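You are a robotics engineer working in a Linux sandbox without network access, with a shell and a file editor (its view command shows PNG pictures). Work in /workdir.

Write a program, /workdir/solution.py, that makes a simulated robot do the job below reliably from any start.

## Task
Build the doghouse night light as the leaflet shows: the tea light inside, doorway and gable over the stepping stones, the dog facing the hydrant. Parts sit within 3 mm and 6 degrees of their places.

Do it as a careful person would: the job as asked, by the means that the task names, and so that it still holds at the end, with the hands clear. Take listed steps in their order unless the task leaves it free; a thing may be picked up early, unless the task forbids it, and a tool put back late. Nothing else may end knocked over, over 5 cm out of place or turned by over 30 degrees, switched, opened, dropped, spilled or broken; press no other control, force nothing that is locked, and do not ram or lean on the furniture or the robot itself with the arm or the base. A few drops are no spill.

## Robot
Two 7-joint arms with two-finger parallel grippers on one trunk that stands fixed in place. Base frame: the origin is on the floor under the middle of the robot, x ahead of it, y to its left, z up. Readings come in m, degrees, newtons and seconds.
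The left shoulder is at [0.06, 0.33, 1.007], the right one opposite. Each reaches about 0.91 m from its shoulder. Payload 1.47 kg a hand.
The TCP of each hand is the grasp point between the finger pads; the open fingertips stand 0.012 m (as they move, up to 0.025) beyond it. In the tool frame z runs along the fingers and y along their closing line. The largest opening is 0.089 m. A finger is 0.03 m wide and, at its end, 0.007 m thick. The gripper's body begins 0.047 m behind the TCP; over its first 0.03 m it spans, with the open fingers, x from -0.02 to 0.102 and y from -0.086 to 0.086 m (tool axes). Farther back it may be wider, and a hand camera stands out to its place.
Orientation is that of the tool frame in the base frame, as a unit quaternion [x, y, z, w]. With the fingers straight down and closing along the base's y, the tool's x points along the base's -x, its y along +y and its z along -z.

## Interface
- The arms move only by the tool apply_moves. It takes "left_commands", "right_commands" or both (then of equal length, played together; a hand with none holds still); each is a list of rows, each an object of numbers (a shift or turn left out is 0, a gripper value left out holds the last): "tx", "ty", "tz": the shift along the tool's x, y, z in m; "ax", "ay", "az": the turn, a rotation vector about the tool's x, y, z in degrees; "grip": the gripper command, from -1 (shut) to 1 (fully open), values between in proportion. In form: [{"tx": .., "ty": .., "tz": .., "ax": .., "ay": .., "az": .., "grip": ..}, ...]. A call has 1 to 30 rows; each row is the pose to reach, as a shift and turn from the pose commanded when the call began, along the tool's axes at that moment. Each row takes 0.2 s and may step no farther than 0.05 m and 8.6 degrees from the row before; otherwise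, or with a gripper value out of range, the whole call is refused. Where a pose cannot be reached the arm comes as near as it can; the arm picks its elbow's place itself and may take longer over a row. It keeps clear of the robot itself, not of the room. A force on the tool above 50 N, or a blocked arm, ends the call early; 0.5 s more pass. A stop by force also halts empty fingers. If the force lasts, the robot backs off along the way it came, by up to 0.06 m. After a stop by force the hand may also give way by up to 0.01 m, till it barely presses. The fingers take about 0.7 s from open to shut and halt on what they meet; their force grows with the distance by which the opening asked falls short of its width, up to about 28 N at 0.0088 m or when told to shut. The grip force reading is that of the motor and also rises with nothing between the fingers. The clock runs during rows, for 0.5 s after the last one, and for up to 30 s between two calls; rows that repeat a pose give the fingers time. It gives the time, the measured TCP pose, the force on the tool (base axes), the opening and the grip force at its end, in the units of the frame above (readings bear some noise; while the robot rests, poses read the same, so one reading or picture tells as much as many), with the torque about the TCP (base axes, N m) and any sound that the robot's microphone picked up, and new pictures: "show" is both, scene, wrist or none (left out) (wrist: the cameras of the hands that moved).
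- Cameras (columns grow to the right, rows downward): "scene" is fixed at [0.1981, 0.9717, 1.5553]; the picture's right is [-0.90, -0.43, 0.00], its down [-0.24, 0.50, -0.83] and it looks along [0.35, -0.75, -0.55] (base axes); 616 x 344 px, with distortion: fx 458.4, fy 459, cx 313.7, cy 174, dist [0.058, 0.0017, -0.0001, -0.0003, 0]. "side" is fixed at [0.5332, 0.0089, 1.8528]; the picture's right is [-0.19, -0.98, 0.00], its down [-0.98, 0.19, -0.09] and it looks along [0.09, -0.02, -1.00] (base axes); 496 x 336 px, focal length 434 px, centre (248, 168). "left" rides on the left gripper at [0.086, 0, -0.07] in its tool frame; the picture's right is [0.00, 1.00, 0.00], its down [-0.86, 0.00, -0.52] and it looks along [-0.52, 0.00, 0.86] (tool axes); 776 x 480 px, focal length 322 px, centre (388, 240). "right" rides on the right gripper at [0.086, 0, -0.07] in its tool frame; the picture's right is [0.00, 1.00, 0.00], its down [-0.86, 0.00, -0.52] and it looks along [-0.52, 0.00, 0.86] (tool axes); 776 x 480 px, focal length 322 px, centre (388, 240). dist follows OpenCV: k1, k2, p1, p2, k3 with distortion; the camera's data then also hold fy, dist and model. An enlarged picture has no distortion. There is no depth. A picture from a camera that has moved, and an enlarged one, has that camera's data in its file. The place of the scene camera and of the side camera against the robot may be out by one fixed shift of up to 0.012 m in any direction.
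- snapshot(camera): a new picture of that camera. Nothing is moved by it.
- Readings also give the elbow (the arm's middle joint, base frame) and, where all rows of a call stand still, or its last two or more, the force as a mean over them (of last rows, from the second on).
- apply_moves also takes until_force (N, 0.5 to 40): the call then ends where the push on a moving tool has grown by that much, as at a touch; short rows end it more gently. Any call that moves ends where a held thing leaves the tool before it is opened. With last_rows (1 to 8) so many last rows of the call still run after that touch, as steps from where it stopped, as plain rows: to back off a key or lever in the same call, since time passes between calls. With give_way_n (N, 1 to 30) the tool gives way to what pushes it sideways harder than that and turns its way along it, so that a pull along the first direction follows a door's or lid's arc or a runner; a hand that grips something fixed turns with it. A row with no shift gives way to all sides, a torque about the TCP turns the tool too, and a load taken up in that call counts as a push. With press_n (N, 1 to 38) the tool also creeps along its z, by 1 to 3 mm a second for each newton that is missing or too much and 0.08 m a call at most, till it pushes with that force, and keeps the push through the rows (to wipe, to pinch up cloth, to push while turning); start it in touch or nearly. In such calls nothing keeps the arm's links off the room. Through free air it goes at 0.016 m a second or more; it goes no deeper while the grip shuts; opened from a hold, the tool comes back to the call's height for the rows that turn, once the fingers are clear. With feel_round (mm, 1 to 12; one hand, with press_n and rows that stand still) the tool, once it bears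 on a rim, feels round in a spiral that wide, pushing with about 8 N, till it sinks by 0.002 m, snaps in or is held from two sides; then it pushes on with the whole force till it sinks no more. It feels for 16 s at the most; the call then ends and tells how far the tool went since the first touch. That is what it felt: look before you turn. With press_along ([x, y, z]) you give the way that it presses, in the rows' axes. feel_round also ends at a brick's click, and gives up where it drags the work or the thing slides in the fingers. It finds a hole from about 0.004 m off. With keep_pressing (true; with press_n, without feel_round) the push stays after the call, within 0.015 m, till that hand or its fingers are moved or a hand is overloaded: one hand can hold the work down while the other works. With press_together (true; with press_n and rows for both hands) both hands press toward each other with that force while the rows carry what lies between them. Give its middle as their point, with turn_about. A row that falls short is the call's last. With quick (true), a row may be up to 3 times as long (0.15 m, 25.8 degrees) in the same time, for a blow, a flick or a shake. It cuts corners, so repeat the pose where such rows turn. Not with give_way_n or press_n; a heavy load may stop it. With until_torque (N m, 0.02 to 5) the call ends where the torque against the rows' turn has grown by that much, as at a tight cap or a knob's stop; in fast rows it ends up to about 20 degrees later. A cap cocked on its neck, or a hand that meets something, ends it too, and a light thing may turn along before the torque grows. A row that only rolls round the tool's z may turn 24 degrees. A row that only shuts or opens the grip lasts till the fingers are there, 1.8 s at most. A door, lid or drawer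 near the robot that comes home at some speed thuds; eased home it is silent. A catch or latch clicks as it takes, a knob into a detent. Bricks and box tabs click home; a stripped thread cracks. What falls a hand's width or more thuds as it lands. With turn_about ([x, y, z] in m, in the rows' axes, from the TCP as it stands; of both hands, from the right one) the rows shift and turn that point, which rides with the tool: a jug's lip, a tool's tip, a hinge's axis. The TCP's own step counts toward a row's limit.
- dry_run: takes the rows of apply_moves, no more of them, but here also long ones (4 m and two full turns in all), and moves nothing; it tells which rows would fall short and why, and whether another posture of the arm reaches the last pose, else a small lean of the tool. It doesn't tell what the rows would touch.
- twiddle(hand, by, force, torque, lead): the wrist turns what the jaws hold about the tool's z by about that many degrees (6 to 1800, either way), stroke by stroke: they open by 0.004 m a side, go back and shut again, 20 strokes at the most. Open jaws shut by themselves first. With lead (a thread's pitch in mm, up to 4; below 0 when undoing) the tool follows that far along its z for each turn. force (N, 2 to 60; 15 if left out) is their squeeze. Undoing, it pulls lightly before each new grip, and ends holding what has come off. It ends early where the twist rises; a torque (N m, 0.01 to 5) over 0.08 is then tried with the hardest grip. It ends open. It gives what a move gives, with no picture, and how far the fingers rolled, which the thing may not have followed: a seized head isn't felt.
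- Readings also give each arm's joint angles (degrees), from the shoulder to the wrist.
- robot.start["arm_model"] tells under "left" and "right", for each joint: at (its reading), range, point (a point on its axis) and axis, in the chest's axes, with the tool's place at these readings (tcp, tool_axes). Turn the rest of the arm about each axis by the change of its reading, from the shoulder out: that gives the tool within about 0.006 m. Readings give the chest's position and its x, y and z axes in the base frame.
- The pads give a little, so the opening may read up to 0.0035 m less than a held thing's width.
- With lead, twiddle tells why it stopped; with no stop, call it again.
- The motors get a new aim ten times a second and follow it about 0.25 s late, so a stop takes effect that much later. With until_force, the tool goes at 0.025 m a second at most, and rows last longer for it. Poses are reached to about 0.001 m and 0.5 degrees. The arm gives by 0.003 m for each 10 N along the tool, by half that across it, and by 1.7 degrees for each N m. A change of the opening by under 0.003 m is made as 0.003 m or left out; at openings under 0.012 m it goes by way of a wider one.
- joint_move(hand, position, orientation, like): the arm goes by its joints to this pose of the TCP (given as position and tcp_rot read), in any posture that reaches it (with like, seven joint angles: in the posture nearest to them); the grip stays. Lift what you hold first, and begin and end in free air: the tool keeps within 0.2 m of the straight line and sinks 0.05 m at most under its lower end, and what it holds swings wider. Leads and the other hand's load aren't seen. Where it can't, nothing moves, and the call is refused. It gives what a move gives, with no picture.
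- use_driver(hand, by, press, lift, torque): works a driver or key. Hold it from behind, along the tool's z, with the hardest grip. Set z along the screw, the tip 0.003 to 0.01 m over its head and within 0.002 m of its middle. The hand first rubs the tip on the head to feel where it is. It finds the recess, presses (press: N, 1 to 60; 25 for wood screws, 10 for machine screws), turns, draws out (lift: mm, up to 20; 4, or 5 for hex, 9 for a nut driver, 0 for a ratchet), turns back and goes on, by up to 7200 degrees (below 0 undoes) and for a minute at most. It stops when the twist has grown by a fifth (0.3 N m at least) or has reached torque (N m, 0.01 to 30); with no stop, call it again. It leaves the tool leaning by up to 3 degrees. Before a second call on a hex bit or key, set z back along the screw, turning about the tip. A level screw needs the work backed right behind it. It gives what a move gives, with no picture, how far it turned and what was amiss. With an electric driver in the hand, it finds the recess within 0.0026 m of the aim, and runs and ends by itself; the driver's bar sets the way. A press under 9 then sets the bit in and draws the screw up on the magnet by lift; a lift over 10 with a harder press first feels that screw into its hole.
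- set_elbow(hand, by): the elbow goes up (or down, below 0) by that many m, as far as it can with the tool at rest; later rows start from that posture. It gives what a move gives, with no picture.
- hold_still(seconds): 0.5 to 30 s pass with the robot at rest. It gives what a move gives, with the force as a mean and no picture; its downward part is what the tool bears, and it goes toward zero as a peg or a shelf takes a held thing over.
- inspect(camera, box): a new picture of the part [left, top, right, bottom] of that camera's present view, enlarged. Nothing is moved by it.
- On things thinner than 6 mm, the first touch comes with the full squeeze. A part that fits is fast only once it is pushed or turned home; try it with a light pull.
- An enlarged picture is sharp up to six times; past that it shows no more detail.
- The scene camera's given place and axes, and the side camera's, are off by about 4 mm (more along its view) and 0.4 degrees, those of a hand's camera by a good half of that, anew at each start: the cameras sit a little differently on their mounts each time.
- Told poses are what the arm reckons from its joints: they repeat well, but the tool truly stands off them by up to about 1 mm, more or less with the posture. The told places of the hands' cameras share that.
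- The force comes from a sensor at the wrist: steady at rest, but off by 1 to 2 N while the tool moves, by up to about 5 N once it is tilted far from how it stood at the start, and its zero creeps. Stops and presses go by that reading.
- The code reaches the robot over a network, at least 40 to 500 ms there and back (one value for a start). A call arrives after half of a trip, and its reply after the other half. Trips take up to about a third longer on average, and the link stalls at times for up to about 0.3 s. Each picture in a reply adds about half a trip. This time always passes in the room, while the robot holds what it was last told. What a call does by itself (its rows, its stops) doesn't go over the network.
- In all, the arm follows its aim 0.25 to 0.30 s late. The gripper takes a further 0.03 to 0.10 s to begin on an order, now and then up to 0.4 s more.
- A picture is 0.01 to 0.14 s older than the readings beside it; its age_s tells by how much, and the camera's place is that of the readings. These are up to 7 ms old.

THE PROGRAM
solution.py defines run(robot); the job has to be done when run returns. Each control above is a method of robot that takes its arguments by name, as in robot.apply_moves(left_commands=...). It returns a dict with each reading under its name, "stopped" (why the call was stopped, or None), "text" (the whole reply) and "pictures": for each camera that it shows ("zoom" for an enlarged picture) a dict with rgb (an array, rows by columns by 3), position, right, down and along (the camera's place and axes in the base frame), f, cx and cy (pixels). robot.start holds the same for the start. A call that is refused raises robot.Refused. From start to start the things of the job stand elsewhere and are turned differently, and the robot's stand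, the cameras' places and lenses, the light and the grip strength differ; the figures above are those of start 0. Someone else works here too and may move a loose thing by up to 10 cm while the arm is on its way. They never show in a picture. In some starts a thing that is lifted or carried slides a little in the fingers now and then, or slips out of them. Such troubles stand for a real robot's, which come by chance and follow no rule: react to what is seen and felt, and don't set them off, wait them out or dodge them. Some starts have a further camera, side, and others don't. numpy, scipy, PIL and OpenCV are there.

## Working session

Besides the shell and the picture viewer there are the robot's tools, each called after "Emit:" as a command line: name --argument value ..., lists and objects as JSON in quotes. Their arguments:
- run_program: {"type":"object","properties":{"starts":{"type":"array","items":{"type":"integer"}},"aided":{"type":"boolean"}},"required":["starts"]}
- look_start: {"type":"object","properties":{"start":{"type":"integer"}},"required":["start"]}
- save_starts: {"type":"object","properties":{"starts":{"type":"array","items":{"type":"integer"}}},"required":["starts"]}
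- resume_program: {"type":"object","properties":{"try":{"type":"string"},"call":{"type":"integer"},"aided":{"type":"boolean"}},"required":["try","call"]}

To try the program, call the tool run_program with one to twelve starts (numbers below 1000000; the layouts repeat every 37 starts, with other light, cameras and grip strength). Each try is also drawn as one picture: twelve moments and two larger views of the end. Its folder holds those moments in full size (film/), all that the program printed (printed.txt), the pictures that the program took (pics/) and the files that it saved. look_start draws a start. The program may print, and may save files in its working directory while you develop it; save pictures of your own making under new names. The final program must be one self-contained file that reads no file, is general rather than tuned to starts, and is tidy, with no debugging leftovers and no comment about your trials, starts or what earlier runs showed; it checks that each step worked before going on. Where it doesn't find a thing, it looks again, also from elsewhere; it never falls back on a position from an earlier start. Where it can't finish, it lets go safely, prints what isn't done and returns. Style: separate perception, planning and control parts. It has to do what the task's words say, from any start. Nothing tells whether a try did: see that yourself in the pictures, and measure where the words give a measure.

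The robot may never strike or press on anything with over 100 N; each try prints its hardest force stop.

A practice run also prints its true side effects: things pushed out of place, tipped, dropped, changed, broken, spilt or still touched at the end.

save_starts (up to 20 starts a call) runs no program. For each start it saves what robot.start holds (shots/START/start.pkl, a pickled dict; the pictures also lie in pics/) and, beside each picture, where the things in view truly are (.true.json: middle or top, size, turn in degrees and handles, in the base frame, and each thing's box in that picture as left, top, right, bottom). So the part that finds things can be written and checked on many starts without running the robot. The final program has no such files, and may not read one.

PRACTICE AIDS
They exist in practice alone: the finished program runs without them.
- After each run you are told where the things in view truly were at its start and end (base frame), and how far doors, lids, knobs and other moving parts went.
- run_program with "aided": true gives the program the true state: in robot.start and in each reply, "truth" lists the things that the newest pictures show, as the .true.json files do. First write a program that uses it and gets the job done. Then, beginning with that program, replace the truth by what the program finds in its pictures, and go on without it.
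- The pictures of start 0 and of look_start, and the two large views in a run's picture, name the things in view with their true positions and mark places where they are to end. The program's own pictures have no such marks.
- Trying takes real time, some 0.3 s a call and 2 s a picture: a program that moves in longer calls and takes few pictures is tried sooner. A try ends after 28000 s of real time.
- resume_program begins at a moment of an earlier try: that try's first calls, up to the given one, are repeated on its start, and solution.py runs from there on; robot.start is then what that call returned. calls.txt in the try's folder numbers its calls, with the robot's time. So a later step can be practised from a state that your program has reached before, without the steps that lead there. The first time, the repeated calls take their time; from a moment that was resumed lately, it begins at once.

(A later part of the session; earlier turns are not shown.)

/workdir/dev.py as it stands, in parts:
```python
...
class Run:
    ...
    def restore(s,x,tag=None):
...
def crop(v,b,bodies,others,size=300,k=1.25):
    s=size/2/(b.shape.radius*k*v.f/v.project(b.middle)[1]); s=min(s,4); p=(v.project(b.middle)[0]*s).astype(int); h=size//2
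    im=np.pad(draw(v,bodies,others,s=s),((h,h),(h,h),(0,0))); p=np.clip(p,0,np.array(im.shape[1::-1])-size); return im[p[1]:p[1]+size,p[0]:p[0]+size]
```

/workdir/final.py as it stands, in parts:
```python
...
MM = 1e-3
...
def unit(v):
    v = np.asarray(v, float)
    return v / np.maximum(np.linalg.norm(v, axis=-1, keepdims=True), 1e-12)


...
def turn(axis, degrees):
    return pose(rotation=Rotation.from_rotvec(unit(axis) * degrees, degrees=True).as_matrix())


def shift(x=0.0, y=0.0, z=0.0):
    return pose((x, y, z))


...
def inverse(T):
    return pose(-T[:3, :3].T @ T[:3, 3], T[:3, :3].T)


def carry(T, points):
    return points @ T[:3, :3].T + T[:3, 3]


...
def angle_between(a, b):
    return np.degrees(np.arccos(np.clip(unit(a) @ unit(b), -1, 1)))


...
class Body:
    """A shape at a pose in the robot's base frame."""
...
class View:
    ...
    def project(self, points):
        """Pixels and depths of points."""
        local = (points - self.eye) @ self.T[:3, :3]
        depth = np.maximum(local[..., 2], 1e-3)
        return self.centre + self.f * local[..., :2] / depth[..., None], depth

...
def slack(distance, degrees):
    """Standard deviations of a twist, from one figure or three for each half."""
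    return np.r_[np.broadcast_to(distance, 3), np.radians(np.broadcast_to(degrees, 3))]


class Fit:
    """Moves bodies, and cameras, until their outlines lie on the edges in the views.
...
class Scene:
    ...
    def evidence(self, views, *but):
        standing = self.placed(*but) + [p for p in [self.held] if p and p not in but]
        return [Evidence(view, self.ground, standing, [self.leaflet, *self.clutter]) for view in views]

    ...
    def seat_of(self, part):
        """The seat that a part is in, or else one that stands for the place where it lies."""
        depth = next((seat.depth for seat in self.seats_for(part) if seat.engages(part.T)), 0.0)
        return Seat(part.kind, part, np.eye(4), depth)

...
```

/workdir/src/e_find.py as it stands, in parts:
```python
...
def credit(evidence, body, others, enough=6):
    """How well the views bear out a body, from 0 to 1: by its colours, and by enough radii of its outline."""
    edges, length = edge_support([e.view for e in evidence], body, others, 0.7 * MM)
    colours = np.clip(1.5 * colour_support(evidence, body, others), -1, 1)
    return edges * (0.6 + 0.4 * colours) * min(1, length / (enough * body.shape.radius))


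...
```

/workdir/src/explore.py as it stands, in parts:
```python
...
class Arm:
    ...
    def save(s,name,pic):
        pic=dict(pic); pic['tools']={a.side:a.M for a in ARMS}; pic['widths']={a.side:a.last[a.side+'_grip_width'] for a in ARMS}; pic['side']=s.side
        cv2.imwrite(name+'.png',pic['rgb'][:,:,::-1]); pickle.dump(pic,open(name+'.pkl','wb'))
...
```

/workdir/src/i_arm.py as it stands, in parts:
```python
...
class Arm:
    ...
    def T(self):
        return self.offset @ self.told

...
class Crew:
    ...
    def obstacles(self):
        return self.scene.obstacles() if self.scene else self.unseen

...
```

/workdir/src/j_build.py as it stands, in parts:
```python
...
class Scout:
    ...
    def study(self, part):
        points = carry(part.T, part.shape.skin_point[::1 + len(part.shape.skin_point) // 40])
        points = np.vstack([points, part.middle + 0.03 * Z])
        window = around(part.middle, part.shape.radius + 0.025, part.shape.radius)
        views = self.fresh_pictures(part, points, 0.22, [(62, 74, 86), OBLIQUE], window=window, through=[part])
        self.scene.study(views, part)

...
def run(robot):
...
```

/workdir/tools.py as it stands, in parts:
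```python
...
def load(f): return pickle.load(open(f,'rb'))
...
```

View /workdir/runs/016_start18/film.png

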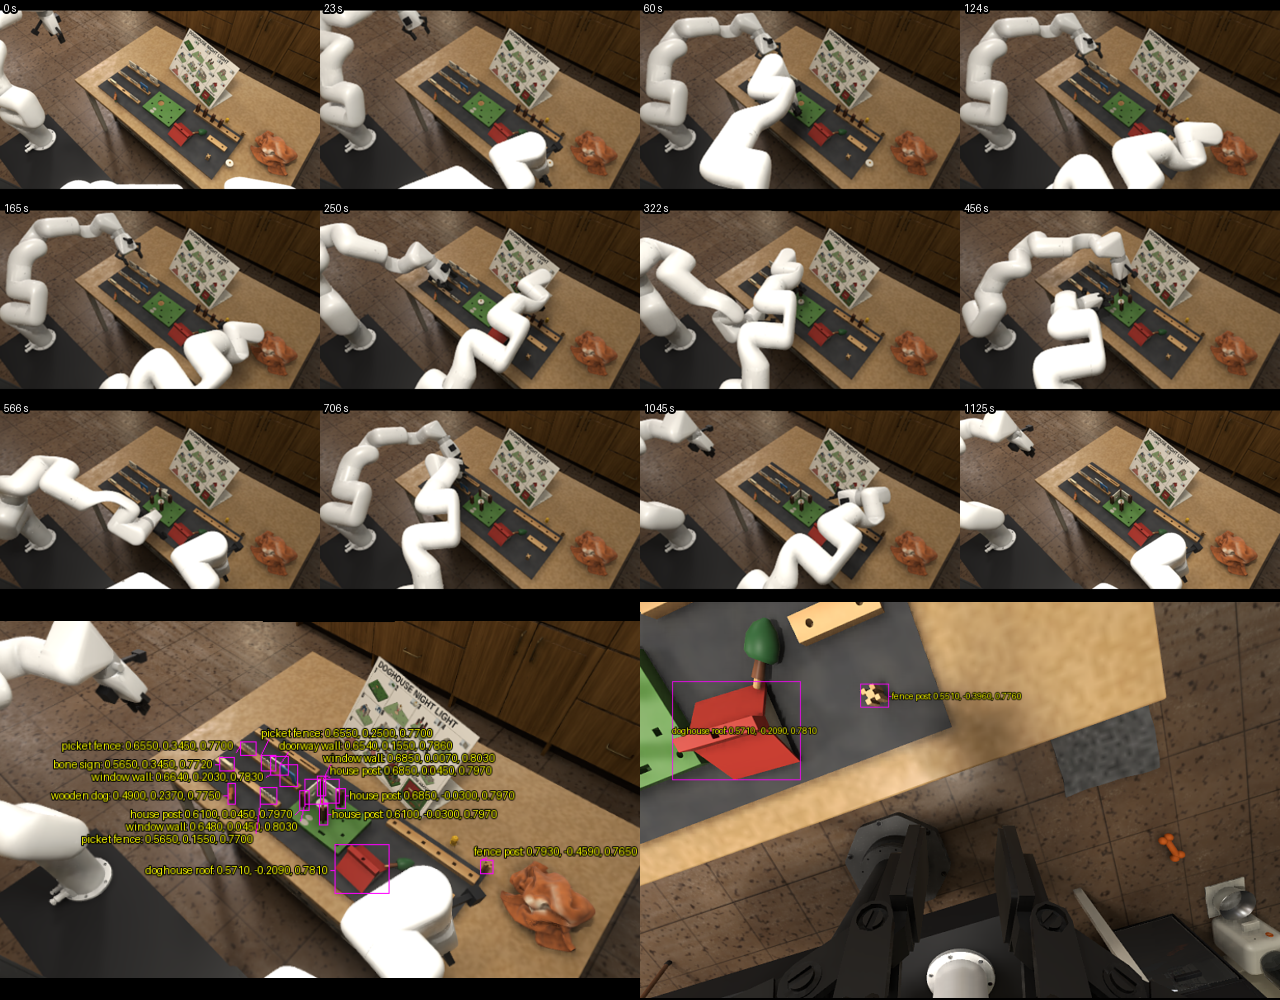

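```bash
cd /workdir && export OMP_NUM_THREADS=1 && python3 - <<'E'
import json,glob
for f in glob.glob('/workdir/shots/0/pics/*.true.json')[:1]:
    j=json.load(open(f)); j=j if isinstance(j,list) else j['things']
    for t in j:
        if 'wall' in t['name'] or 'fence' in t['name']: print(t)
E
cat > tmp/w17.py <<'E'
exec(open('/workdir/dev.py').read())
r=Run('016_start17')
ims=[]
for call in (326,391,478,527):
    sc,views,args=r.restore(call,'study'); p=args[0]
    for v in views:
        c,d=v.project(p.middle); s=500/2/(p.shape.radius*1.1*v.f/d)
        im=cv2.imread(r.files[v.info['n']])[:,:,::-1]
        M=np.array([[s,0,250-s*c[0]],[0,s,250-s*c[1]]]); ims.append(cv2.warpAffine(im,M,(500,500),flags=cv2.INTER_CUBIC))
from PIL import Image
Image.fromarray(np.vstack([np.hstack(ims[:4]),np.hstack(ims[4:])])).save('tmp/o.png')
E
python3 tmp/w17.py
```

```text
{'name': 'fence post', 'centre': [0.809, -0.265, 0.765], 'size': [0.018, 0.018, 0.05], 'yaw': 64.0, 'tilt': 0, 'foot_top_z': [0.74, 0.79], 'box': [324, 69, 335, 81]}
{'name': 'fence post', 'centre': [0.689, -0.184, 0.776], 'size': [0.018, 0.018, 0.05], 'yaw': -137.0, 'tilt': 0, 'foot_top_z': [0.751, 0.801], 'box': [303, 120, 314, 132]}
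{'name': 'window wall', 'centre': [0.74, 0.155, 0.785], 'size': [0.065, 0.005, 0.065], 'yaw': -90.0, 'tilt': 0, 'foot_top_z': [0.753, 0.818], 'box': [155, 126, 185, 137]}
{'name': 'window wall', 'centre': [0.74, 0.25, 0.785], 'size': [0.065, 0.005, 0.065], 'yaw': -90.0, 'tilt': 0, 'foot_top_z': [0.753, 0.818], 'box': [116, 134, 148, 144]}
{'name': 'window wall', 'centre': [0.74, 0.345, 0.785], 'size': [0.065, 0.005, 0.065], 'yaw': -90.0, 'tilt': 0, 'foot_top_z': [0.753, 0.818], 'box': [77, 141, 110, 151]}
{'name': 'doorway wall', 'centre': [0.655, 0.155, 0.785], 'size': [0.065, 0.005, 0.065], 'yaw': -90.0, 'tilt': 0, 'foot_top_z': [0.753, 0.818], 'box': [161, 161, 191, 170]}
{'name': 'picket fence', 'centre': [0.655, 0.25, 0.77], 'size': [0.065, 0.005, 0.034], 'yaw': -90.0, 'tilt': 0, 'foot_top_z': [0.753, 0.787], 'box': [126, 169, 153, 177]}
{'name': 'picket fence', 'centre': [0.655, 0.345, 0.77], 'size': [0.065, 0.005, 0.034], 'yaw': -90.0, 'tilt': 0, 'foot_top_z': [0.753, 0.787], 'box': [88, 177, 116, 184]}
{'name': 'picket fence', 'centre': [0.565, 0.155, 0.77], 'size': [0.065, 0.005, 0.034], 'yaw': -90.0, 'tilt': 0, 'foot_top_z': [0.753, 0.787], 'box': [170, 198, 197, 205]}
```

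View /workdir/tmp/o.png

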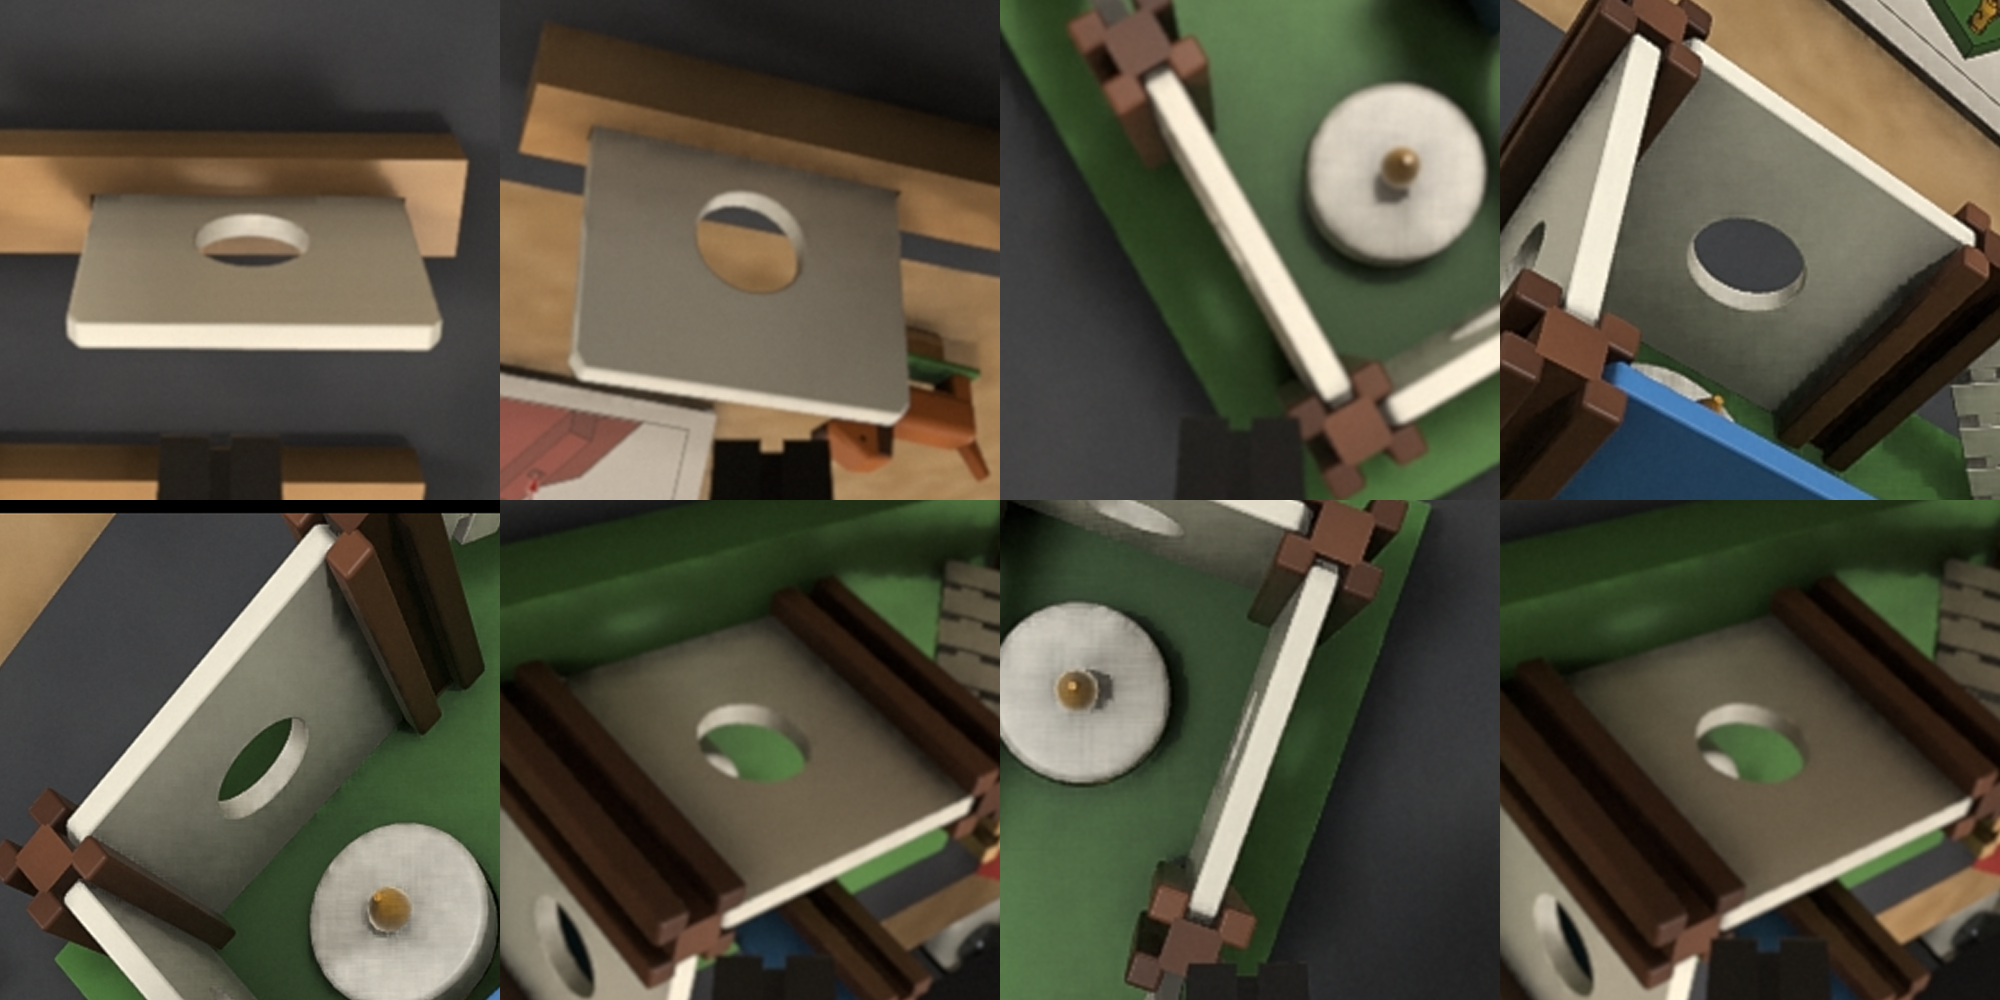

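```bash
cd /workdir && export OMP_NUM_THREADS=1 && cat > tmp/w2.py <<'E'
exec(open('/workdir/dev.py').read())
from PIL import Image
def rect(r,v,p,s=6):
    y=2.5*np.sign(carry(inverse(p.T),v.eye)[1])
    X_,Z_=np.meshgrid(np.arange(-40,40,1/s),np.arange(72.5,-7.5,-1/s))
    P=carry(p.T,np.stack([X_,np.full_like(X_,y),Z_],-1).reshape(-1,3)*MM); px=v.project(P)[0].reshape(*X_.shape,2).astype(np.float32)
    im=cv2.imread(r.files[v.info['n']])[:,:,::-1]
    return cv2.remap(im,px[...,0],px[...,1],cv2.INTER_CUBIC)
ims=[]
for name in sorted(glob.glob('runs/01[3-6]*')):
    try: r=Run(os.path.basename(name))
    except Exception as e: continue
    for x in r.snaps or []:
        if x['tag']=='study' and x['args'][0][1] in (5,6,7):
            sc,views,args=r.restore(x); p=args[0]
            if sc.seat_of(p).depth: continue
            sc.study(views,p)
            if p.T is None: continue
            v=max(views,key=lambda v:abs(unit(v.eye-p.middle)@p.T[:3,1]))
            cr=[]
            for a in (0,90):
                b=Body(p.shape,p.T@shift(*p.shape.middle)@turn(Y,a)@shift(*-p.shape.middle))
                Fit(views,{b:slack(MM,2)},others=sc.obstacles(p)).run((1.2,0.8,0.5))
                cr.append(round(credit(sc.evidence(views,p),b,sc.obstacles(p)),3))
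            print(name,x['call'],cr, 'tilt',round(angle_between(p.T[:3,2],Z)))
            ims.append(rect(r,v,p))
while len(ims)%4: ims.append(ims[0]*0)
Image.fromarray(np.vstack([np.hstack(ims[i:i+4]) for i in range(0,min(len(ims),12),4)])).save('tmp/o.png')
E
python3 tmp/w2.py; cat src/e_find.py
```

```text
runs/015_start10 250 [np.float64(0.936), np.float64(0.929)] tilt 106
runs/015_start10 279 [np.float64(0.724), np.float64(0.717)] tilt 17
runs/015_start10 446 [np.float64(0.882), np.float64(0.832)] tilt 90
runs/015_start10 515 [np.float64(0.934), np.float64(0.929)] tilt 90
runs/015_start10 546 [np.float64(0.944), np.float64(0.945)] tilt 90
runs/015_start10 557 [np.float64(0.931), np.float64(0.926)] tilt 91
runs/015_start10 1000 [np.float64(0.913), np.float64(0.913)] tilt 91
runs/015_start10 1028 [np.float64(0.918), np.float64(0.912)] tilt 90
runs/015_start10 1107 [np.float64(0.937), np.float64(0.933)] tilt 74
runs/015_start10 1681 [np.float64(0.831), np.float64(0.799)] tilt 90
runs/015_start10 2543 [np.float64(0.828), np.float64(0.807)] tilt 90
runs/015_start10 3593 [np.float64(0.961), np.float64(0.954)] tilt 90
runs/015_start10 3812 [np.float64(0.896), np.float64(0.848)] tilt 180
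runs/015_start10 4129 [np.float64(0.916), np.float64(0.918)] tilt 90
runs/015_start10 4218 [np.float64(0.891), np.float64(0.859)] tilt 90
runs/015_start10 4948 [np.float64(0.952), np.float64(0.95)] tilt 105
runs/015_start10 5142 [np.float64(0.925), np.float64(0.925)] tilt 66
runs/015_start11 228 [np.float64(0.968), np.float64(0.962)] tilt 104
runs/015_start11 276 [np.float64(0.963), np.float64(0.96)] tilt 90
runs/015_start11 307 [np.float64(0.988), np.float64(0.981)] tilt 90
runs/015_start11 350 [np.float64(0.778), np.float64(0.747)] tilt 0
runs/015_start14 166 [np.float64(0.875), np.float64(0.926)] tilt 90
runs/015_start14 220 [np.float64(0.975), np.float64(0.971)] tilt 90
runs/015_start14 285 [np.float64(0.97), np.float64(0.968)] tilt 90
runs/015_start17 657 [np.float64(0.839), np.float64(0.83)] tilt 90
runs/015_start8 613 [np.float64(0.935), np.float64(0.931)] tilt 81
runs/015_start8 895 [np.float64(0.638), np.float64(0.628)] tilt 90
runs/015_start8 974 [np.float64(0.951), np.float64(0.94)] tilt 156
runs/015_start8 1111 [np.float64(0.938), np.float64(0.923)] tilt 180
runs/016_start17 478 [np.float64(0.933), np.float64(0.933)] tilt 0
runs/016_start18 192 [np.float64(0.925), np.float64(0.924)] tilt 89
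runs/016_start18 222 [np.float64(0.923), np.float64(0.918)] tilt 90
runs/016_start18 255 [np.float64(0.916), np.float64(0.923)] tilt 14
runs/016_start18 288 [np.float64(0.917), np.float64(0.922)] tilt 14
runs/016_start18 299 [np.float64(0.943), np.float64(0.947)] tilt 14
runs/016_start18 310 [np.float64(0.886), np.float64(0.896)] tilt 14
runs/016_start18 322 [np.float64(0.936), np.float64(0.949)] tilt 14
runs/016_start22 313 [np.float64(0.713), np.float64(0.732)] tilt 90
runs/016_start8 290 [np.float64(0.981), np.float64(0.973)] tilt 71


# ======================================================================
# Perception: finding things by their colours
# ======================================================================

# log(red / green), log(blue / green), mean log brightness, and how widely the brightness varies
PALETTE = {
    "table": (0.23, -0.38, 4.85, 0.5), "wood": (0.27, -0.43, 4.6, 0.6), "mat": (0.02, -0.01, 4.15, 0.3),
    "grass": (-0.34, -0.60, 4.5, 0.5), "leaf": (-0.55, -0.40, 3.7, 0.5), "bark": (0.45, -0.42, 3.6, 0.5),
    "white": (0.08, -0.15, 4.95, 0.4), "cream": (0.10, -0.24, 5.0, 0.4), "blue": (-0.38, 0.27, 4.5, 0.5),
    "fur": (0.56, -0.66, 4.3, 0.5), "red": (1.0, -0.18, 4.3, 0.5), "yellow": (0.24, -1.25, 4.3, 0.6),
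    "flame": (0.38, -0.85, 4.5, 0.6),
}
COLOUR_NAMES = list(PALETTE)
COLOURS = np.array(list(PALETTE.values()), np.float32)
UNKNOWN = len(PALETTE)
UNLIKE = 14.0


def hues(rgb):
    logs = np.log(cv2.GaussianBlur(rgb.astype(np.float32), (0, 0), 0.7) + 6)
    return logs @ np.array([(1, 0, 1 / 3), (-1, -1, 1 / 3), (0, 1, 1 / 3)], np.float32)


def smooth(image, radius):
    return cv2.blur(image, (2 * round(radius) + 1,) * 2)


def unlikeness(hue, colour):
    """The squared distance, in standard deviations, between hues and rows of the palette."""
    width = 0.045 + 0.1 * np.hypot(colour[..., 0], colour[..., 1])
    off = (hue - colour[..., :3]) ** 2
    return (off[..., 0] + off[..., 1]) / width ** 2 + off[..., 2] / colour[..., 3] ** 2


def visible_skin(view, body, others, most=300):
    """Pixels, palette rows and weights of points on a body's skin that show in a view."""
    s = body.shape
    index = np.arange(0, len(s.skin_point), 1 + len(s.skin_point) // most)
    points = carry(body.T, s.skin_point[index] + 0.2 * MM * s.skin_normal[index])
    facing = np.sum(unit(view.eye - points) * (s.skin_normal[index] @ body.T[:3, :3].T), 1)
    shown = np.flatnonzero(facing > 0.1)
    shown = shown[view.sees(points[shown], [body, *others])]
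    colours = [COLOUR_NAMES.index(name) for name in s.skin_colour[index[shown]]]
    return view.project(points[shown])[0], np.array(colours, int), facing[shown] / len(index)


def colour_cast(views, bodies):
    """How a camera's hues differ from the palette, judged on known bodies."""
    differences = []
    for view in views:
        for body in bodies:
            pixels, colours, _ = visible_skin(view, body, [b for b in bodies if b is not body])
            if len(pixels):
                differences.append(sample(hues(view.rgb), pixels[None])[0] - COLOURS[colours, :3])
    return np.median(np.vstack(differences), 0) if differences else np.zeros(3, np.float32)


def silhouettes(view, body):
    """Yields the outline in the picture, and the colour, of each piece of a body."""
    for corners, colour in zip(body.shape.piece_corners, body.shape.colours):
        local = carry(inverse(view.T) @ body.T, corners)
        front, back = local[local[:, 2] > 0.02], local[local[:, 2] <= 0.02]
        if len(front):
            cut = [a + (b - a) * (a[2] - 0.02) / (a[2] - b[2]) for a in front for b in back]
            local = np.vstack([front, *cut])
            pixels = view.centre + view.f * local[:, :2] / local[:, 2:]
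            yield cv2.convexHull(pixels.round().astype(np.int32)), colour


class Evidence:
    """For one view: how much each pixel speaks for a colour (up to 1) or for the known scene (down to -1).

    ground: flat bodies, lowest first. standing: bodies that may hide things. blank: bodies on
    which the picture tells nothing.
    """

    def __init__(self, view, ground, standing, blank):
        self.view, self.standing, self.hue = view, standing, hues(view.rgb) - view.cast
        floor = self._paint(ground)
        front = self._paint(sorted(standing, key=lambda body: -np.linalg.norm(body.middle - view.eye)))
        self.covered = front != UNKNOWN
        self.blank = (floor == UNKNOWN) | (self._paint([*blank, *view.screens]) != UNKNOWN)
        brightness = (40 * self.hue[..., 2]).astype(np.uint8)
        spot = np.abs(brightness - cv2.medianBlur(brightness, 61).astype(np.float32)) / 40
        self.strangeness = unlikeness(self.hue, COLOURS[floor % UNKNOWN])
        self.strangeness += (floor == COLOUR_NAMES.index("table")) * (np.maximum(spot - 0.06, 0) / 0.05) ** 2
        self.strangeness[self.covered] = np.minimum(
            self.strangeness[self.covered], unlikeness(self.hue[self.covered], COLOURS[front[self.covered]]))
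        self.maps = {}

    def _paint(self, bodies):
        painting = np.full(self.hue.shape[:2], UNKNOWN, np.uint8)
        for body in bodies:
            for polygon, colour in silhouettes(self.view, body):
                cv2.fillConvexPoly(painting, polygon, COLOUR_NAMES.index(colour))
        return painting

    def of(self, colour):
        if colour not in self.maps:
            found = np.tanh(0.2 * (np.minimum(self.strangeness, UNLIKE)
                                   - np.minimum(unlikeness(self.hue, COLOURS[colour]), UNLIKE)) - 0.15)
            self.maps[colour] = np.where(self.blank | (self.covered & (found < 0.3)), 0, found).astype(np.float32)
        return self.maps[colour]

    def grain(self):
        """For each pixel, the cosine and sine of twice its gradient's angle, times how much of a new edge it is."""
        dx, dy = (cv2.Sobel(self.view.tones, cv2.CV_32F, *order) / 8 for order in ((1, 0), (0, 1)))
        size = np.sqrt(np.sum(dx * dx + dy * dy, 2))
        new = (~self.blank).astype(np.uint8)
        for body in self.standing:
            edges = outline(self.view, body, [other for other in self.standing if other is not body], most=2000)
            ends = [carry(body.T, edges.point + k * MM * edges.along) for k in (-1.5, 1.5)]
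            lines = self.view.project(np.stack(ends, 1))[0].round().astype(np.int32)
            cv2.polylines(new, lines, False, 0, max(3, round(1.5 * MM * self.pixels_per_metre(body.middle))))
        strength = new / (smooth(size, 3) + 0.25) / (size + 1e-3)
        return np.dstack([np.sum(dx * dx - dy * dy, 2), np.sum(2 * dx * dy, 2)]) * strength[..., None]

    def pixels_per_metre(self, point):
        return self.view.f / max(self.view.project(point)[1], 0.1)


def poll(evidence, points, picture_of):
    """For each point, a cautious mean over the views of a picture made from the evidence and its scale."""
    votes, voters = np.zeros(len(points)), np.full(len(points), 0.7)
    for e in evidence:
        pixels = e.view.project(points)[0]
        shown = np.flatnonzero(e.view.frames(pixels))
        if len(shown):
            column, row = pixels[shown].astype(int).T
            votes[shown] += picture_of(e, e.pixels_per_metre(points[shown].mean(0)))[row, column]
            voters[shown] += 1 - 0.7 * (e.covered | e.blank)[row, column]
    return votes / voters


def likely_spots(evidence, shape, points):
    """Yields those of the points where the views show a patch of the shape's colour and size, best first."""
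    names, counts = np.unique(shape.skin_colour, return_counts=True)
    colour = COLOUR_NAMES.index(names[counts.argmax()])

    def patches(e, scale):
        found = np.maximum(e.of(colour), 0)
        return smooth(found, 0.25 * shape.radius * scale) - smooth(found, 1.2 * shape.radius * scale)

    votes = poll(evidence, points, patches)
    while votes.max() > 0.1:
        spot = points[votes.argmax()]
        votes[np.linalg.norm((points - spot)[:, :2], axis=1) < 0.9 * shape.radius] = 0
        yield spot


def find_clutter(evidence, tray, height=45.0, cell=5.0):
    """Prisms round whatever lies on the table that is unknown and larger than the kit's small parts."""
    x, y = np.meshgrid(np.arange(-190, 330, cell), np.arange(-660, 560, cell))
    cells = np.stack([x, y, np.full_like(x, TABLE_TOP + 15)], -1)
    strange = poll(evidence, carry(tray.T, cells.reshape(-1, 3) * MM),
                   lambda e, _: (e.strangeness > UNLIKE) & ~e.covered & ~e.blank).reshape(x.shape) > 0.3
    strange = cv2.morphologyEx(strange.astype(np.uint8), cv2.MORPH_OPEN, np.ones((9, 9)))
    patches = cv2.findContours(strange, cv2.RETR_EXTERNAL, cv2.CHAIN_APPROX_SIMPLE)[0]
    outlines = [cells[patch[:, 0, 1], patch[:, 0, 0], :2] for patch in patches if cv2.contourArea(patch) > 110]
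    prisms = [np.array([(x, y, TABLE_TOP + z) for x, y in line for z in (0, height)]) for line in outlines]
    return [Body(Shape([(prism, "fur")], spacing=8.0), tray.T) for prism in prisms]


@functools.lru_cache(maxsize=None)
class Template:
    """For many directions from which a shape may be seen, samples of the skin and the edges that show."""

    def __init__(self, shape, count=400, samples=90):
        rank = np.arange(count) + 0.5
        self.directions = np.array([direction(137.508 * k, np.degrees(np.arcsin(2 * k / count - 1))) for k in rank])
        self.colours, colour = np.unique([COLOUR_NAMES.index(c) for c in shape.skin_colour], return_inverse=True)
        skin, edges, areas = [], [], []
        rng = np.random.default_rng(0)
        for toward_eye in self.directions:
            eye = shape.middle + 0.4 * toward_eye
            facing = np.maximum(shape.skin_normal @ toward_eye, 0)
            drawn = rng.choice(len(facing), 2 * samples, p=facing / facing.sum())
            shown = drawn[~shape.hides(eye, shape.skin_point[drawn] + 0.2 * MM * shape.skin_normal[drawn])]
            skin.append(np.resize(shown, samples))
            areas.append(facing.sum() * len(shown))
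            front1, front2 = shape.edge_n1 @ toward_eye > 0, shape.edge_n2 @ toward_eye > 0
            worth = np.where(front1 != front2, 1.0, 0.6 * (front1 & shape.edge_is_sharp)) * shape.edge_length
            worth *= np.linalg.norm(np.cross(shape.edge_along, toward_eye), axis=1)
            drawn = rng.choice(len(worth), 3 * samples, p=worth / worth.sum())
            lifted = shape.edge_point[drawn] + 0.2 * MM * unit(shape.edge_n1[drawn] + shape.edge_n2[drawn])
            edges.append(np.resize(drawn[~shape.hides(eye, lifted)], samples))
        self.area, self.colour = np.array(areas) / np.mean(areas), colour[skin]
        ends = shape.edge_point[edges] + MM * shape.edge_along[edges]
        self.points = np.hstack([shape.skin_point[skin], shape.edge_point[edges], ends]).astype(np.float32)

    def scores(self, evidence, poses, blur):
        """For many poses, how well colours and edges agree with the views, blurred by so many metres."""
        scores = np.zeros(len(poses))
        for e in evidence:
            seen = (inverse(e.view.T) @ poses).astype(np.float32)
            side = (-np.einsum("kji,kj->ki", seen[:, :3, :3], seen[:, :3, 3]) @ self.directions.T).argmax(1)
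            local = seen[:, :3, :3] @ self.points[side].transpose(0, 2, 1) + seen[:, :3, 3:]
            pixels = local[:, :2] / np.maximum(local[:, 2:], 0.01) * np.float32(e.view.f)
            skin, edge, end = np.split(pixels + e.view.centre.astype(np.float32)[:, None], 3, axis=2)
            radius = blur * e.pixels_per_metre(poses[0, :3, 3])
            for k, colour in enumerate(self.colours):
                found = cv2.remap(smooth(e.of(colour), radius), skin[:, 0], skin[:, 1], cv2.INTER_NEAREST)
                scores += self.area[side] * np.mean(found * (self.colour[side] == k), 1)
            grain = cv2.remap(smooth(e.grain, 0.6 * radius), edge[:, 0], edge[:, 1], cv2.INTER_LINEAR)
            dx, dy = (end - edge).swapaxes(0, 1)
            agree = (grain[..., 0] * (dy * dy - dx * dx) - grain[..., 1] * 2 * dx * dy) / (dx * dx + dy * dy + 1e-6)
            scores += 1.5 * agree.mean(1)
        return scores


def climb(evidence, shape, poses, rng, rounds=7, brood=40):
    """Improves poses by random trials round each of the best; gives the last ones, best first."""
    template = Template(shape)
    poses = poses[np.argsort(-template.scores(evidence, poses, 0.05 * shape.radius))[:40]]
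    for step in 0.75 ** np.arange(rounds):
        twists = rng.normal(size=(len(poses), brood, 6)) * slack(0.08 * shape.radius, 9) * step
        twists *= rng.random(twists.shape) < 0.6
        twists[:, 0] = 0
        turns = Rotation.from_rotvec(twists[..., 3:].reshape(-1, 3)).as_matrix()
        trials = poses[:, None] @ posed(shape, turns, shape.middle + twists[..., :3].reshape(-1, 3)).reshape(
            len(poses), brood, 4, 4)
        scores = template.scores(evidence, trials.reshape(-1, 4, 4), 0.05 * shape.radius * step)
        scores = scores.reshape(len(poses), brood)
        order = np.argsort(-scores.max(1))[:max(8, int(0.75 * len(poses)))]
        poses = trials[order, scores.argmax(1)[order]]
    return poses


def posed(shape, turns, middles):
    """Poses of a shape, from their rotations and the places of its middle."""
    poses = np.tile(np.eye(4), (len(turns), 1, 1))
    poses[:, :3, :3], poses[:, :3, 3] = turns, middles - turns @ shape.middle
    return poses


def poses_about(shape, spot, levels, rng, count=5000):
    """Poses of a shape round a spot: most of them upright or on a side, on one of the levels; some anyhow."""
    sides = np.array([align(up, Z)[:3, :3] for up in (Z, Z, Z, X, -X, Y, -Y)])
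    turns = Rotation.from_rotvec(np.outer(rng.uniform(-np.pi, np.pi, count), Z)).as_matrix()
    turns = turns @ sides[rng.integers(len(sides), size=count)]
    anyhow = count // 4
    turns[:anyhow] = Rotation.from_quat(rng.normal(size=(anyhow, 4))).as_matrix()
    poses = posed(shape, turns, spot + 0.16 * shape.radius * rng.normal(size=(count, 3)))
    lowest = (turns[anyhow:, 2] @ shape.corners.T).min(1)
    poses[anyhow:, 2, 3] = rng.choice(levels, count - anyhow) - lowest
    return poses


def poses_in_jaws(tool, T, rng, count=3000):
    """Poses that a part at T may have slid to between the jaws of a tool."""
    size = rng.uniform(0.1, 1, (count, 1))
    twists = rng.normal(size=(count, 6)) * size * slack((10 * MM, 0.3 * MM, 10 * MM), (2, 20, 2))
    pads = tool @ shift(z=0.012)
    return np.array([nudge(pads, twist) for twist in twists]) @ inverse(pads) @ T


def levels_near(spot, ground):
    """The heights of the level faces of the ground round a spot."""
    heights = np.arange(0.03, -0.08, -0.5 * MM) + spot[2]
    columns = [np.column_stack([np.tile(spot[:2] + offset, (len(heights), 1)), heights])
               for offset in oval(0, 0, 0.012, corners=6)]
    return [heights[(np.min([body.distance(column) for body in ground], 0) < 0).argmax()] for column in columns]


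def colour_support(evidence, body, others):
    """The mean evidence under the skin of a body, where it shows."""
    found = total = 0.0
    for e in evidence:
        pixels, colours, weights = visible_skin(e.view, body, others)
        for colour in set(colours):
            found += weights[colours == colour] @ sample(e.of(colour), pixels[None, colours == colour])[0]
        total += weights.sum()
    return found / max(total, 1e-9)


def credit(evidence, body, others, enough=6):
    """How well the views bear out a body, from 0 to 1: by its colours, and by enough radii of its outline."""
    edges, length = edge_support([e.view for e in evidence], body, others, 0.7 * MM)
    colours = np.clip(1.5 * colour_support(evidence, body, others), -1, 1)
    return edges * (0.6 + 0.4 * colours) * min(1, length / (enough * body.shape.radius))


def clearance(body, others):
    """The least distance between a body and others; below zero where they overlap."""
    points = carry(body.T, body.shape.probes)
    return min(other.distance(points).min() for other in others)


def overlap(body, others):
    """The share of a body that lies inside others."""
    points = carry(body.T, body.shape.skin_point - MM * body.shape.skin_normal)
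    return sum(other.touches(points, -0.3 * MM).mean() for other in others)


def distinct(poses, kind):
    """Those poses that differ from the ones before them, by more than the kind's symmetry."""
    kept = []
    for T in poses:
        gaps = [gap(T @ S, other) for S in kind.symmetries for other in kept]
        if not any(distance < 3 * MM and angle < 18 for distance, angle in gaps):
            kept.append(T)
    return kept


def best_fit(evidence, shape, starts, others, seats, reaches=(3, 2, 1.2)):
    """Fits a shape from each of several poses; gives the best credit and its body.

    A body cannot be where another part is; in none of the seats, it has to rest on something without sinking in.
    """
    fits, parts = [], [other for other in others if isinstance(other, Part)]
    for T in starts:
        body = Body(shape, T)
        Fit([e.view for e in evidence], {body: slack(4 * MM, 12)}, others=others).run(reaches)
        unrest = 0 if any(seat.engages(body.T) for seat in seats) else max(abs(clearance(body, others)) - 2.5 * MM, 0)
        doubt = (unrest / (6 * MM)) ** 2 + (overlap(body, parts) / 0.04) ** 2
        fits.append((credit(evidence, body, others) / (1 + doubt), body))
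    return max(fits, key=lambda fit: fit[0])


def fit_at(evidence, kind, spot, others, seats, rng):
    """The best pose of a kind of part near a spot, and its credit."""
    shape = kind.shape
    evidence = [e for e in evidence if e.view.frames(e.view.project(spot)[0], -10)]
    evidence = sorted(evidence, key=lambda e: -e.pixels_per_metre(spot))[:6]
    others = [o for o in others if o.distance(spot[None])[0] < 0.15]
    poses = climb(evidence, shape, poses_about(shape, spot, levels_near(spot, others), rng), rng)
    seated = [seat.T for seat in seats if np.linalg.norm(carry(seat.T, shape.middle) - spot) < shape.radius]
    body = best_fit(evidence, shape, distinct(poses, kind)[:4] + seated, others, seats, (2, 1.2, 0.8))[1]
    starts = [body.T @ turn(Z, a) for a in kind.twirls or (0, 180)]
    starts += [body.T @ turn(Z, a) @ shape.upside_down for a in (0, 180)]
    return best_fit(evidence, shape, starts, others, seats, (2, 1.2, 0.8, 0.6))


def fit_plate(view):
    """The base plate, from the largest green patches in a view; None if it does not show."""
    shape, rgb = plate_shape(), view.rgb.astype(np.float32) + 8
    green = (rgb[..., 1] > 1.12 * rgb[..., 0]) & (rgb[..., 1] > 1.4 * rgb[..., 2])
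    green = cv2.morphologyEx(green.astype(np.uint8), cv2.MORPH_OPEN, np.ones((3, 3)))
    patches = cv2.findContours(green, cv2.RETR_EXTERNAL, cv2.CHAIN_APPROX_NONE)[0]
    fits = []
    for patch in sorted(patches, key=cv2.contourArea)[-2:]:
        rim = view.lands(patch[:, 0].astype(float), PLATE_HEIGHT - 5 * MM)[:, :2] / MM
        (x, y), (width, length), yaw = cv2.minAreaRect(rim.astype(np.float32))
        for quarter in (1, 3) if width > length else (0, 2):
            plate = Body(shape, at(x, y, PLATE_HEIGHT / MM, yaw + 90 * quarter) @ shift(*-shape.middle[:2]))
            Fit([view], {plate: slack(0.01, (0.1, 0.1, 4))}).run((8, 6, 4, 3, 2, 1.5))
            fits.append((edge_support([view], plate, tolerance=1.2 * MM)[0], plate))
    support, plate = max(fits, key=lambda fit: fit[0], default=(0, None))
    return plate if support > 0.7 else None


def fit_leaflet(views, tray):
    """The leaflet on its stand behind the tray; None if it does not show."""
    shape, fits = leaflet_shape(), []
    for x, yaw in itertools.product((200, 235), range(-14, 15, 7)):
        leaflet = Body(shape, tray.T @ at(x, -20, TABLE_TOP + 1, yaw))
        Fit(views, {leaflet: slack((0.03, 0.03, MM), (0.1, 0.1, 5))}).run((25, 14, 8, 4, 2))
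        fits.append((edge_support(views, leaflet, tolerance=2 * MM)[0], leaflet))
    support, leaflet = max(fits, key=lambda fit: fit[0])
    return leaflet if support > 0.6 else None
```

View /workdir/tmp/o.png

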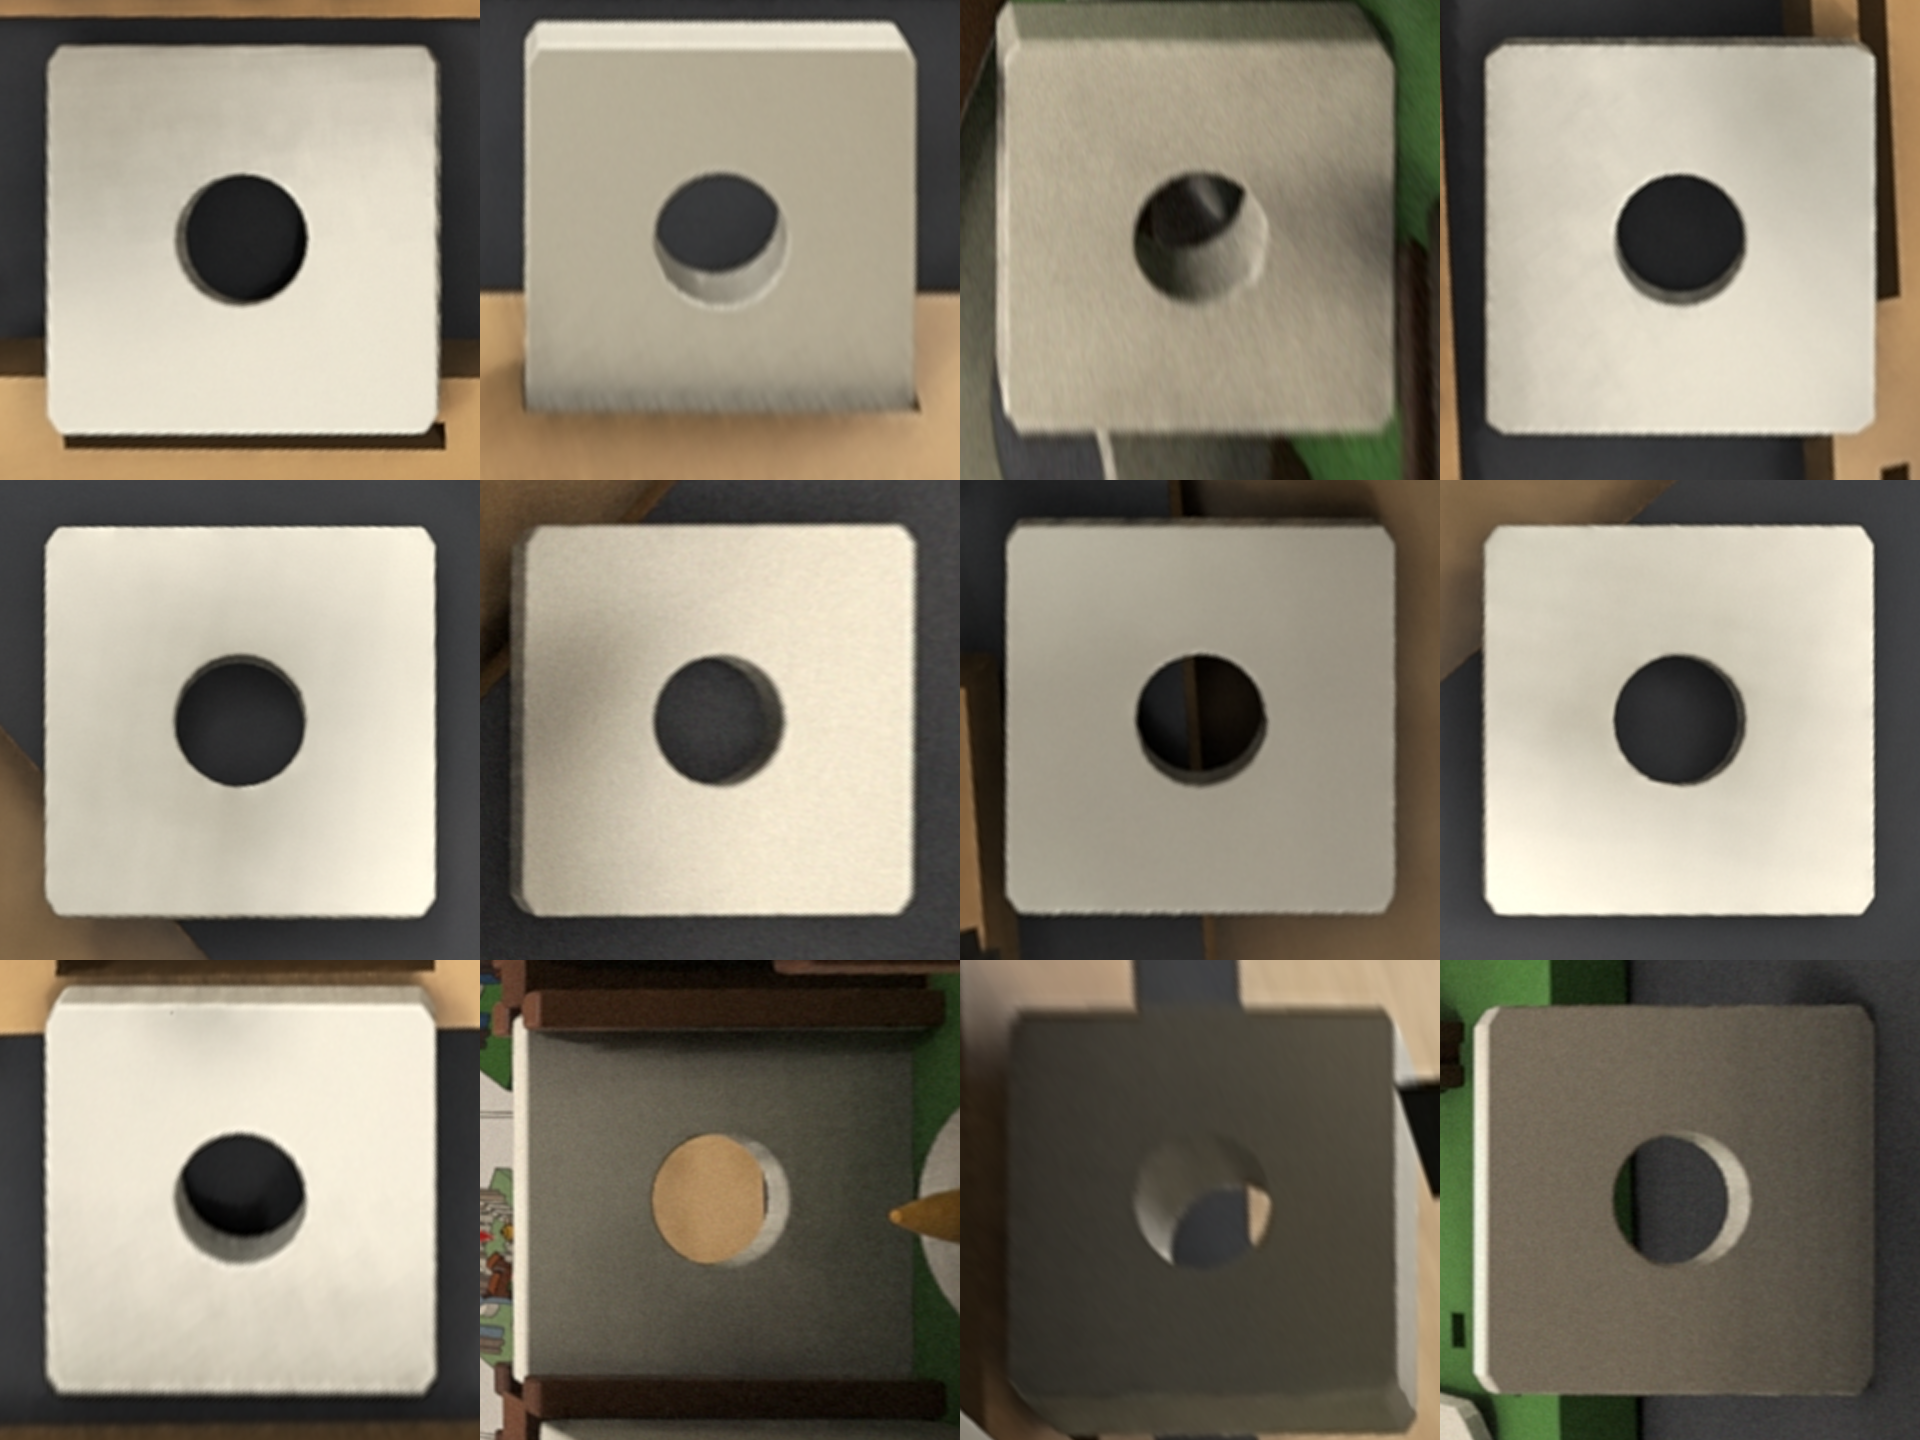

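```bash
cd /workdir && export OMP_NUM_THREADS=1 && cat > tmp/w3.py <<'E'
exec(open('/workdir/dev.py').read())
from PIL import Image
r=Run('016_start18'); ims=[]
for call in (255,299):
    sc,views,args=r.restore(call,'study'); p=args[0]; sc.study(views,p)
    print((inverse(sc.tray.T)@p.T))
    for v in views: ims.append(crop(v,p,[p],sc.obstacles(p),size=500,k=2.0))
Image.fromarray(np.hstack(ims)).save('tmp/o.png')
E
python3 tmp/w3.py
```

```text
[[-0.0053 -0.9719 -0.2353  0.022 ]
 [ 1.     -0.0049 -0.0024  0.1983]
 [ 0.0012 -0.2354  0.9719 -0.0194]
 [ 0.      0.      0.      1.    ]]
[[-0.0023 -0.9722 -0.2341  0.0221]
 [ 1.     -0.0024 -0.      0.1977]
 [-0.0005 -0.2341  0.9722 -0.0194]
 [ 0.      0.      0.      1.    ]]
```

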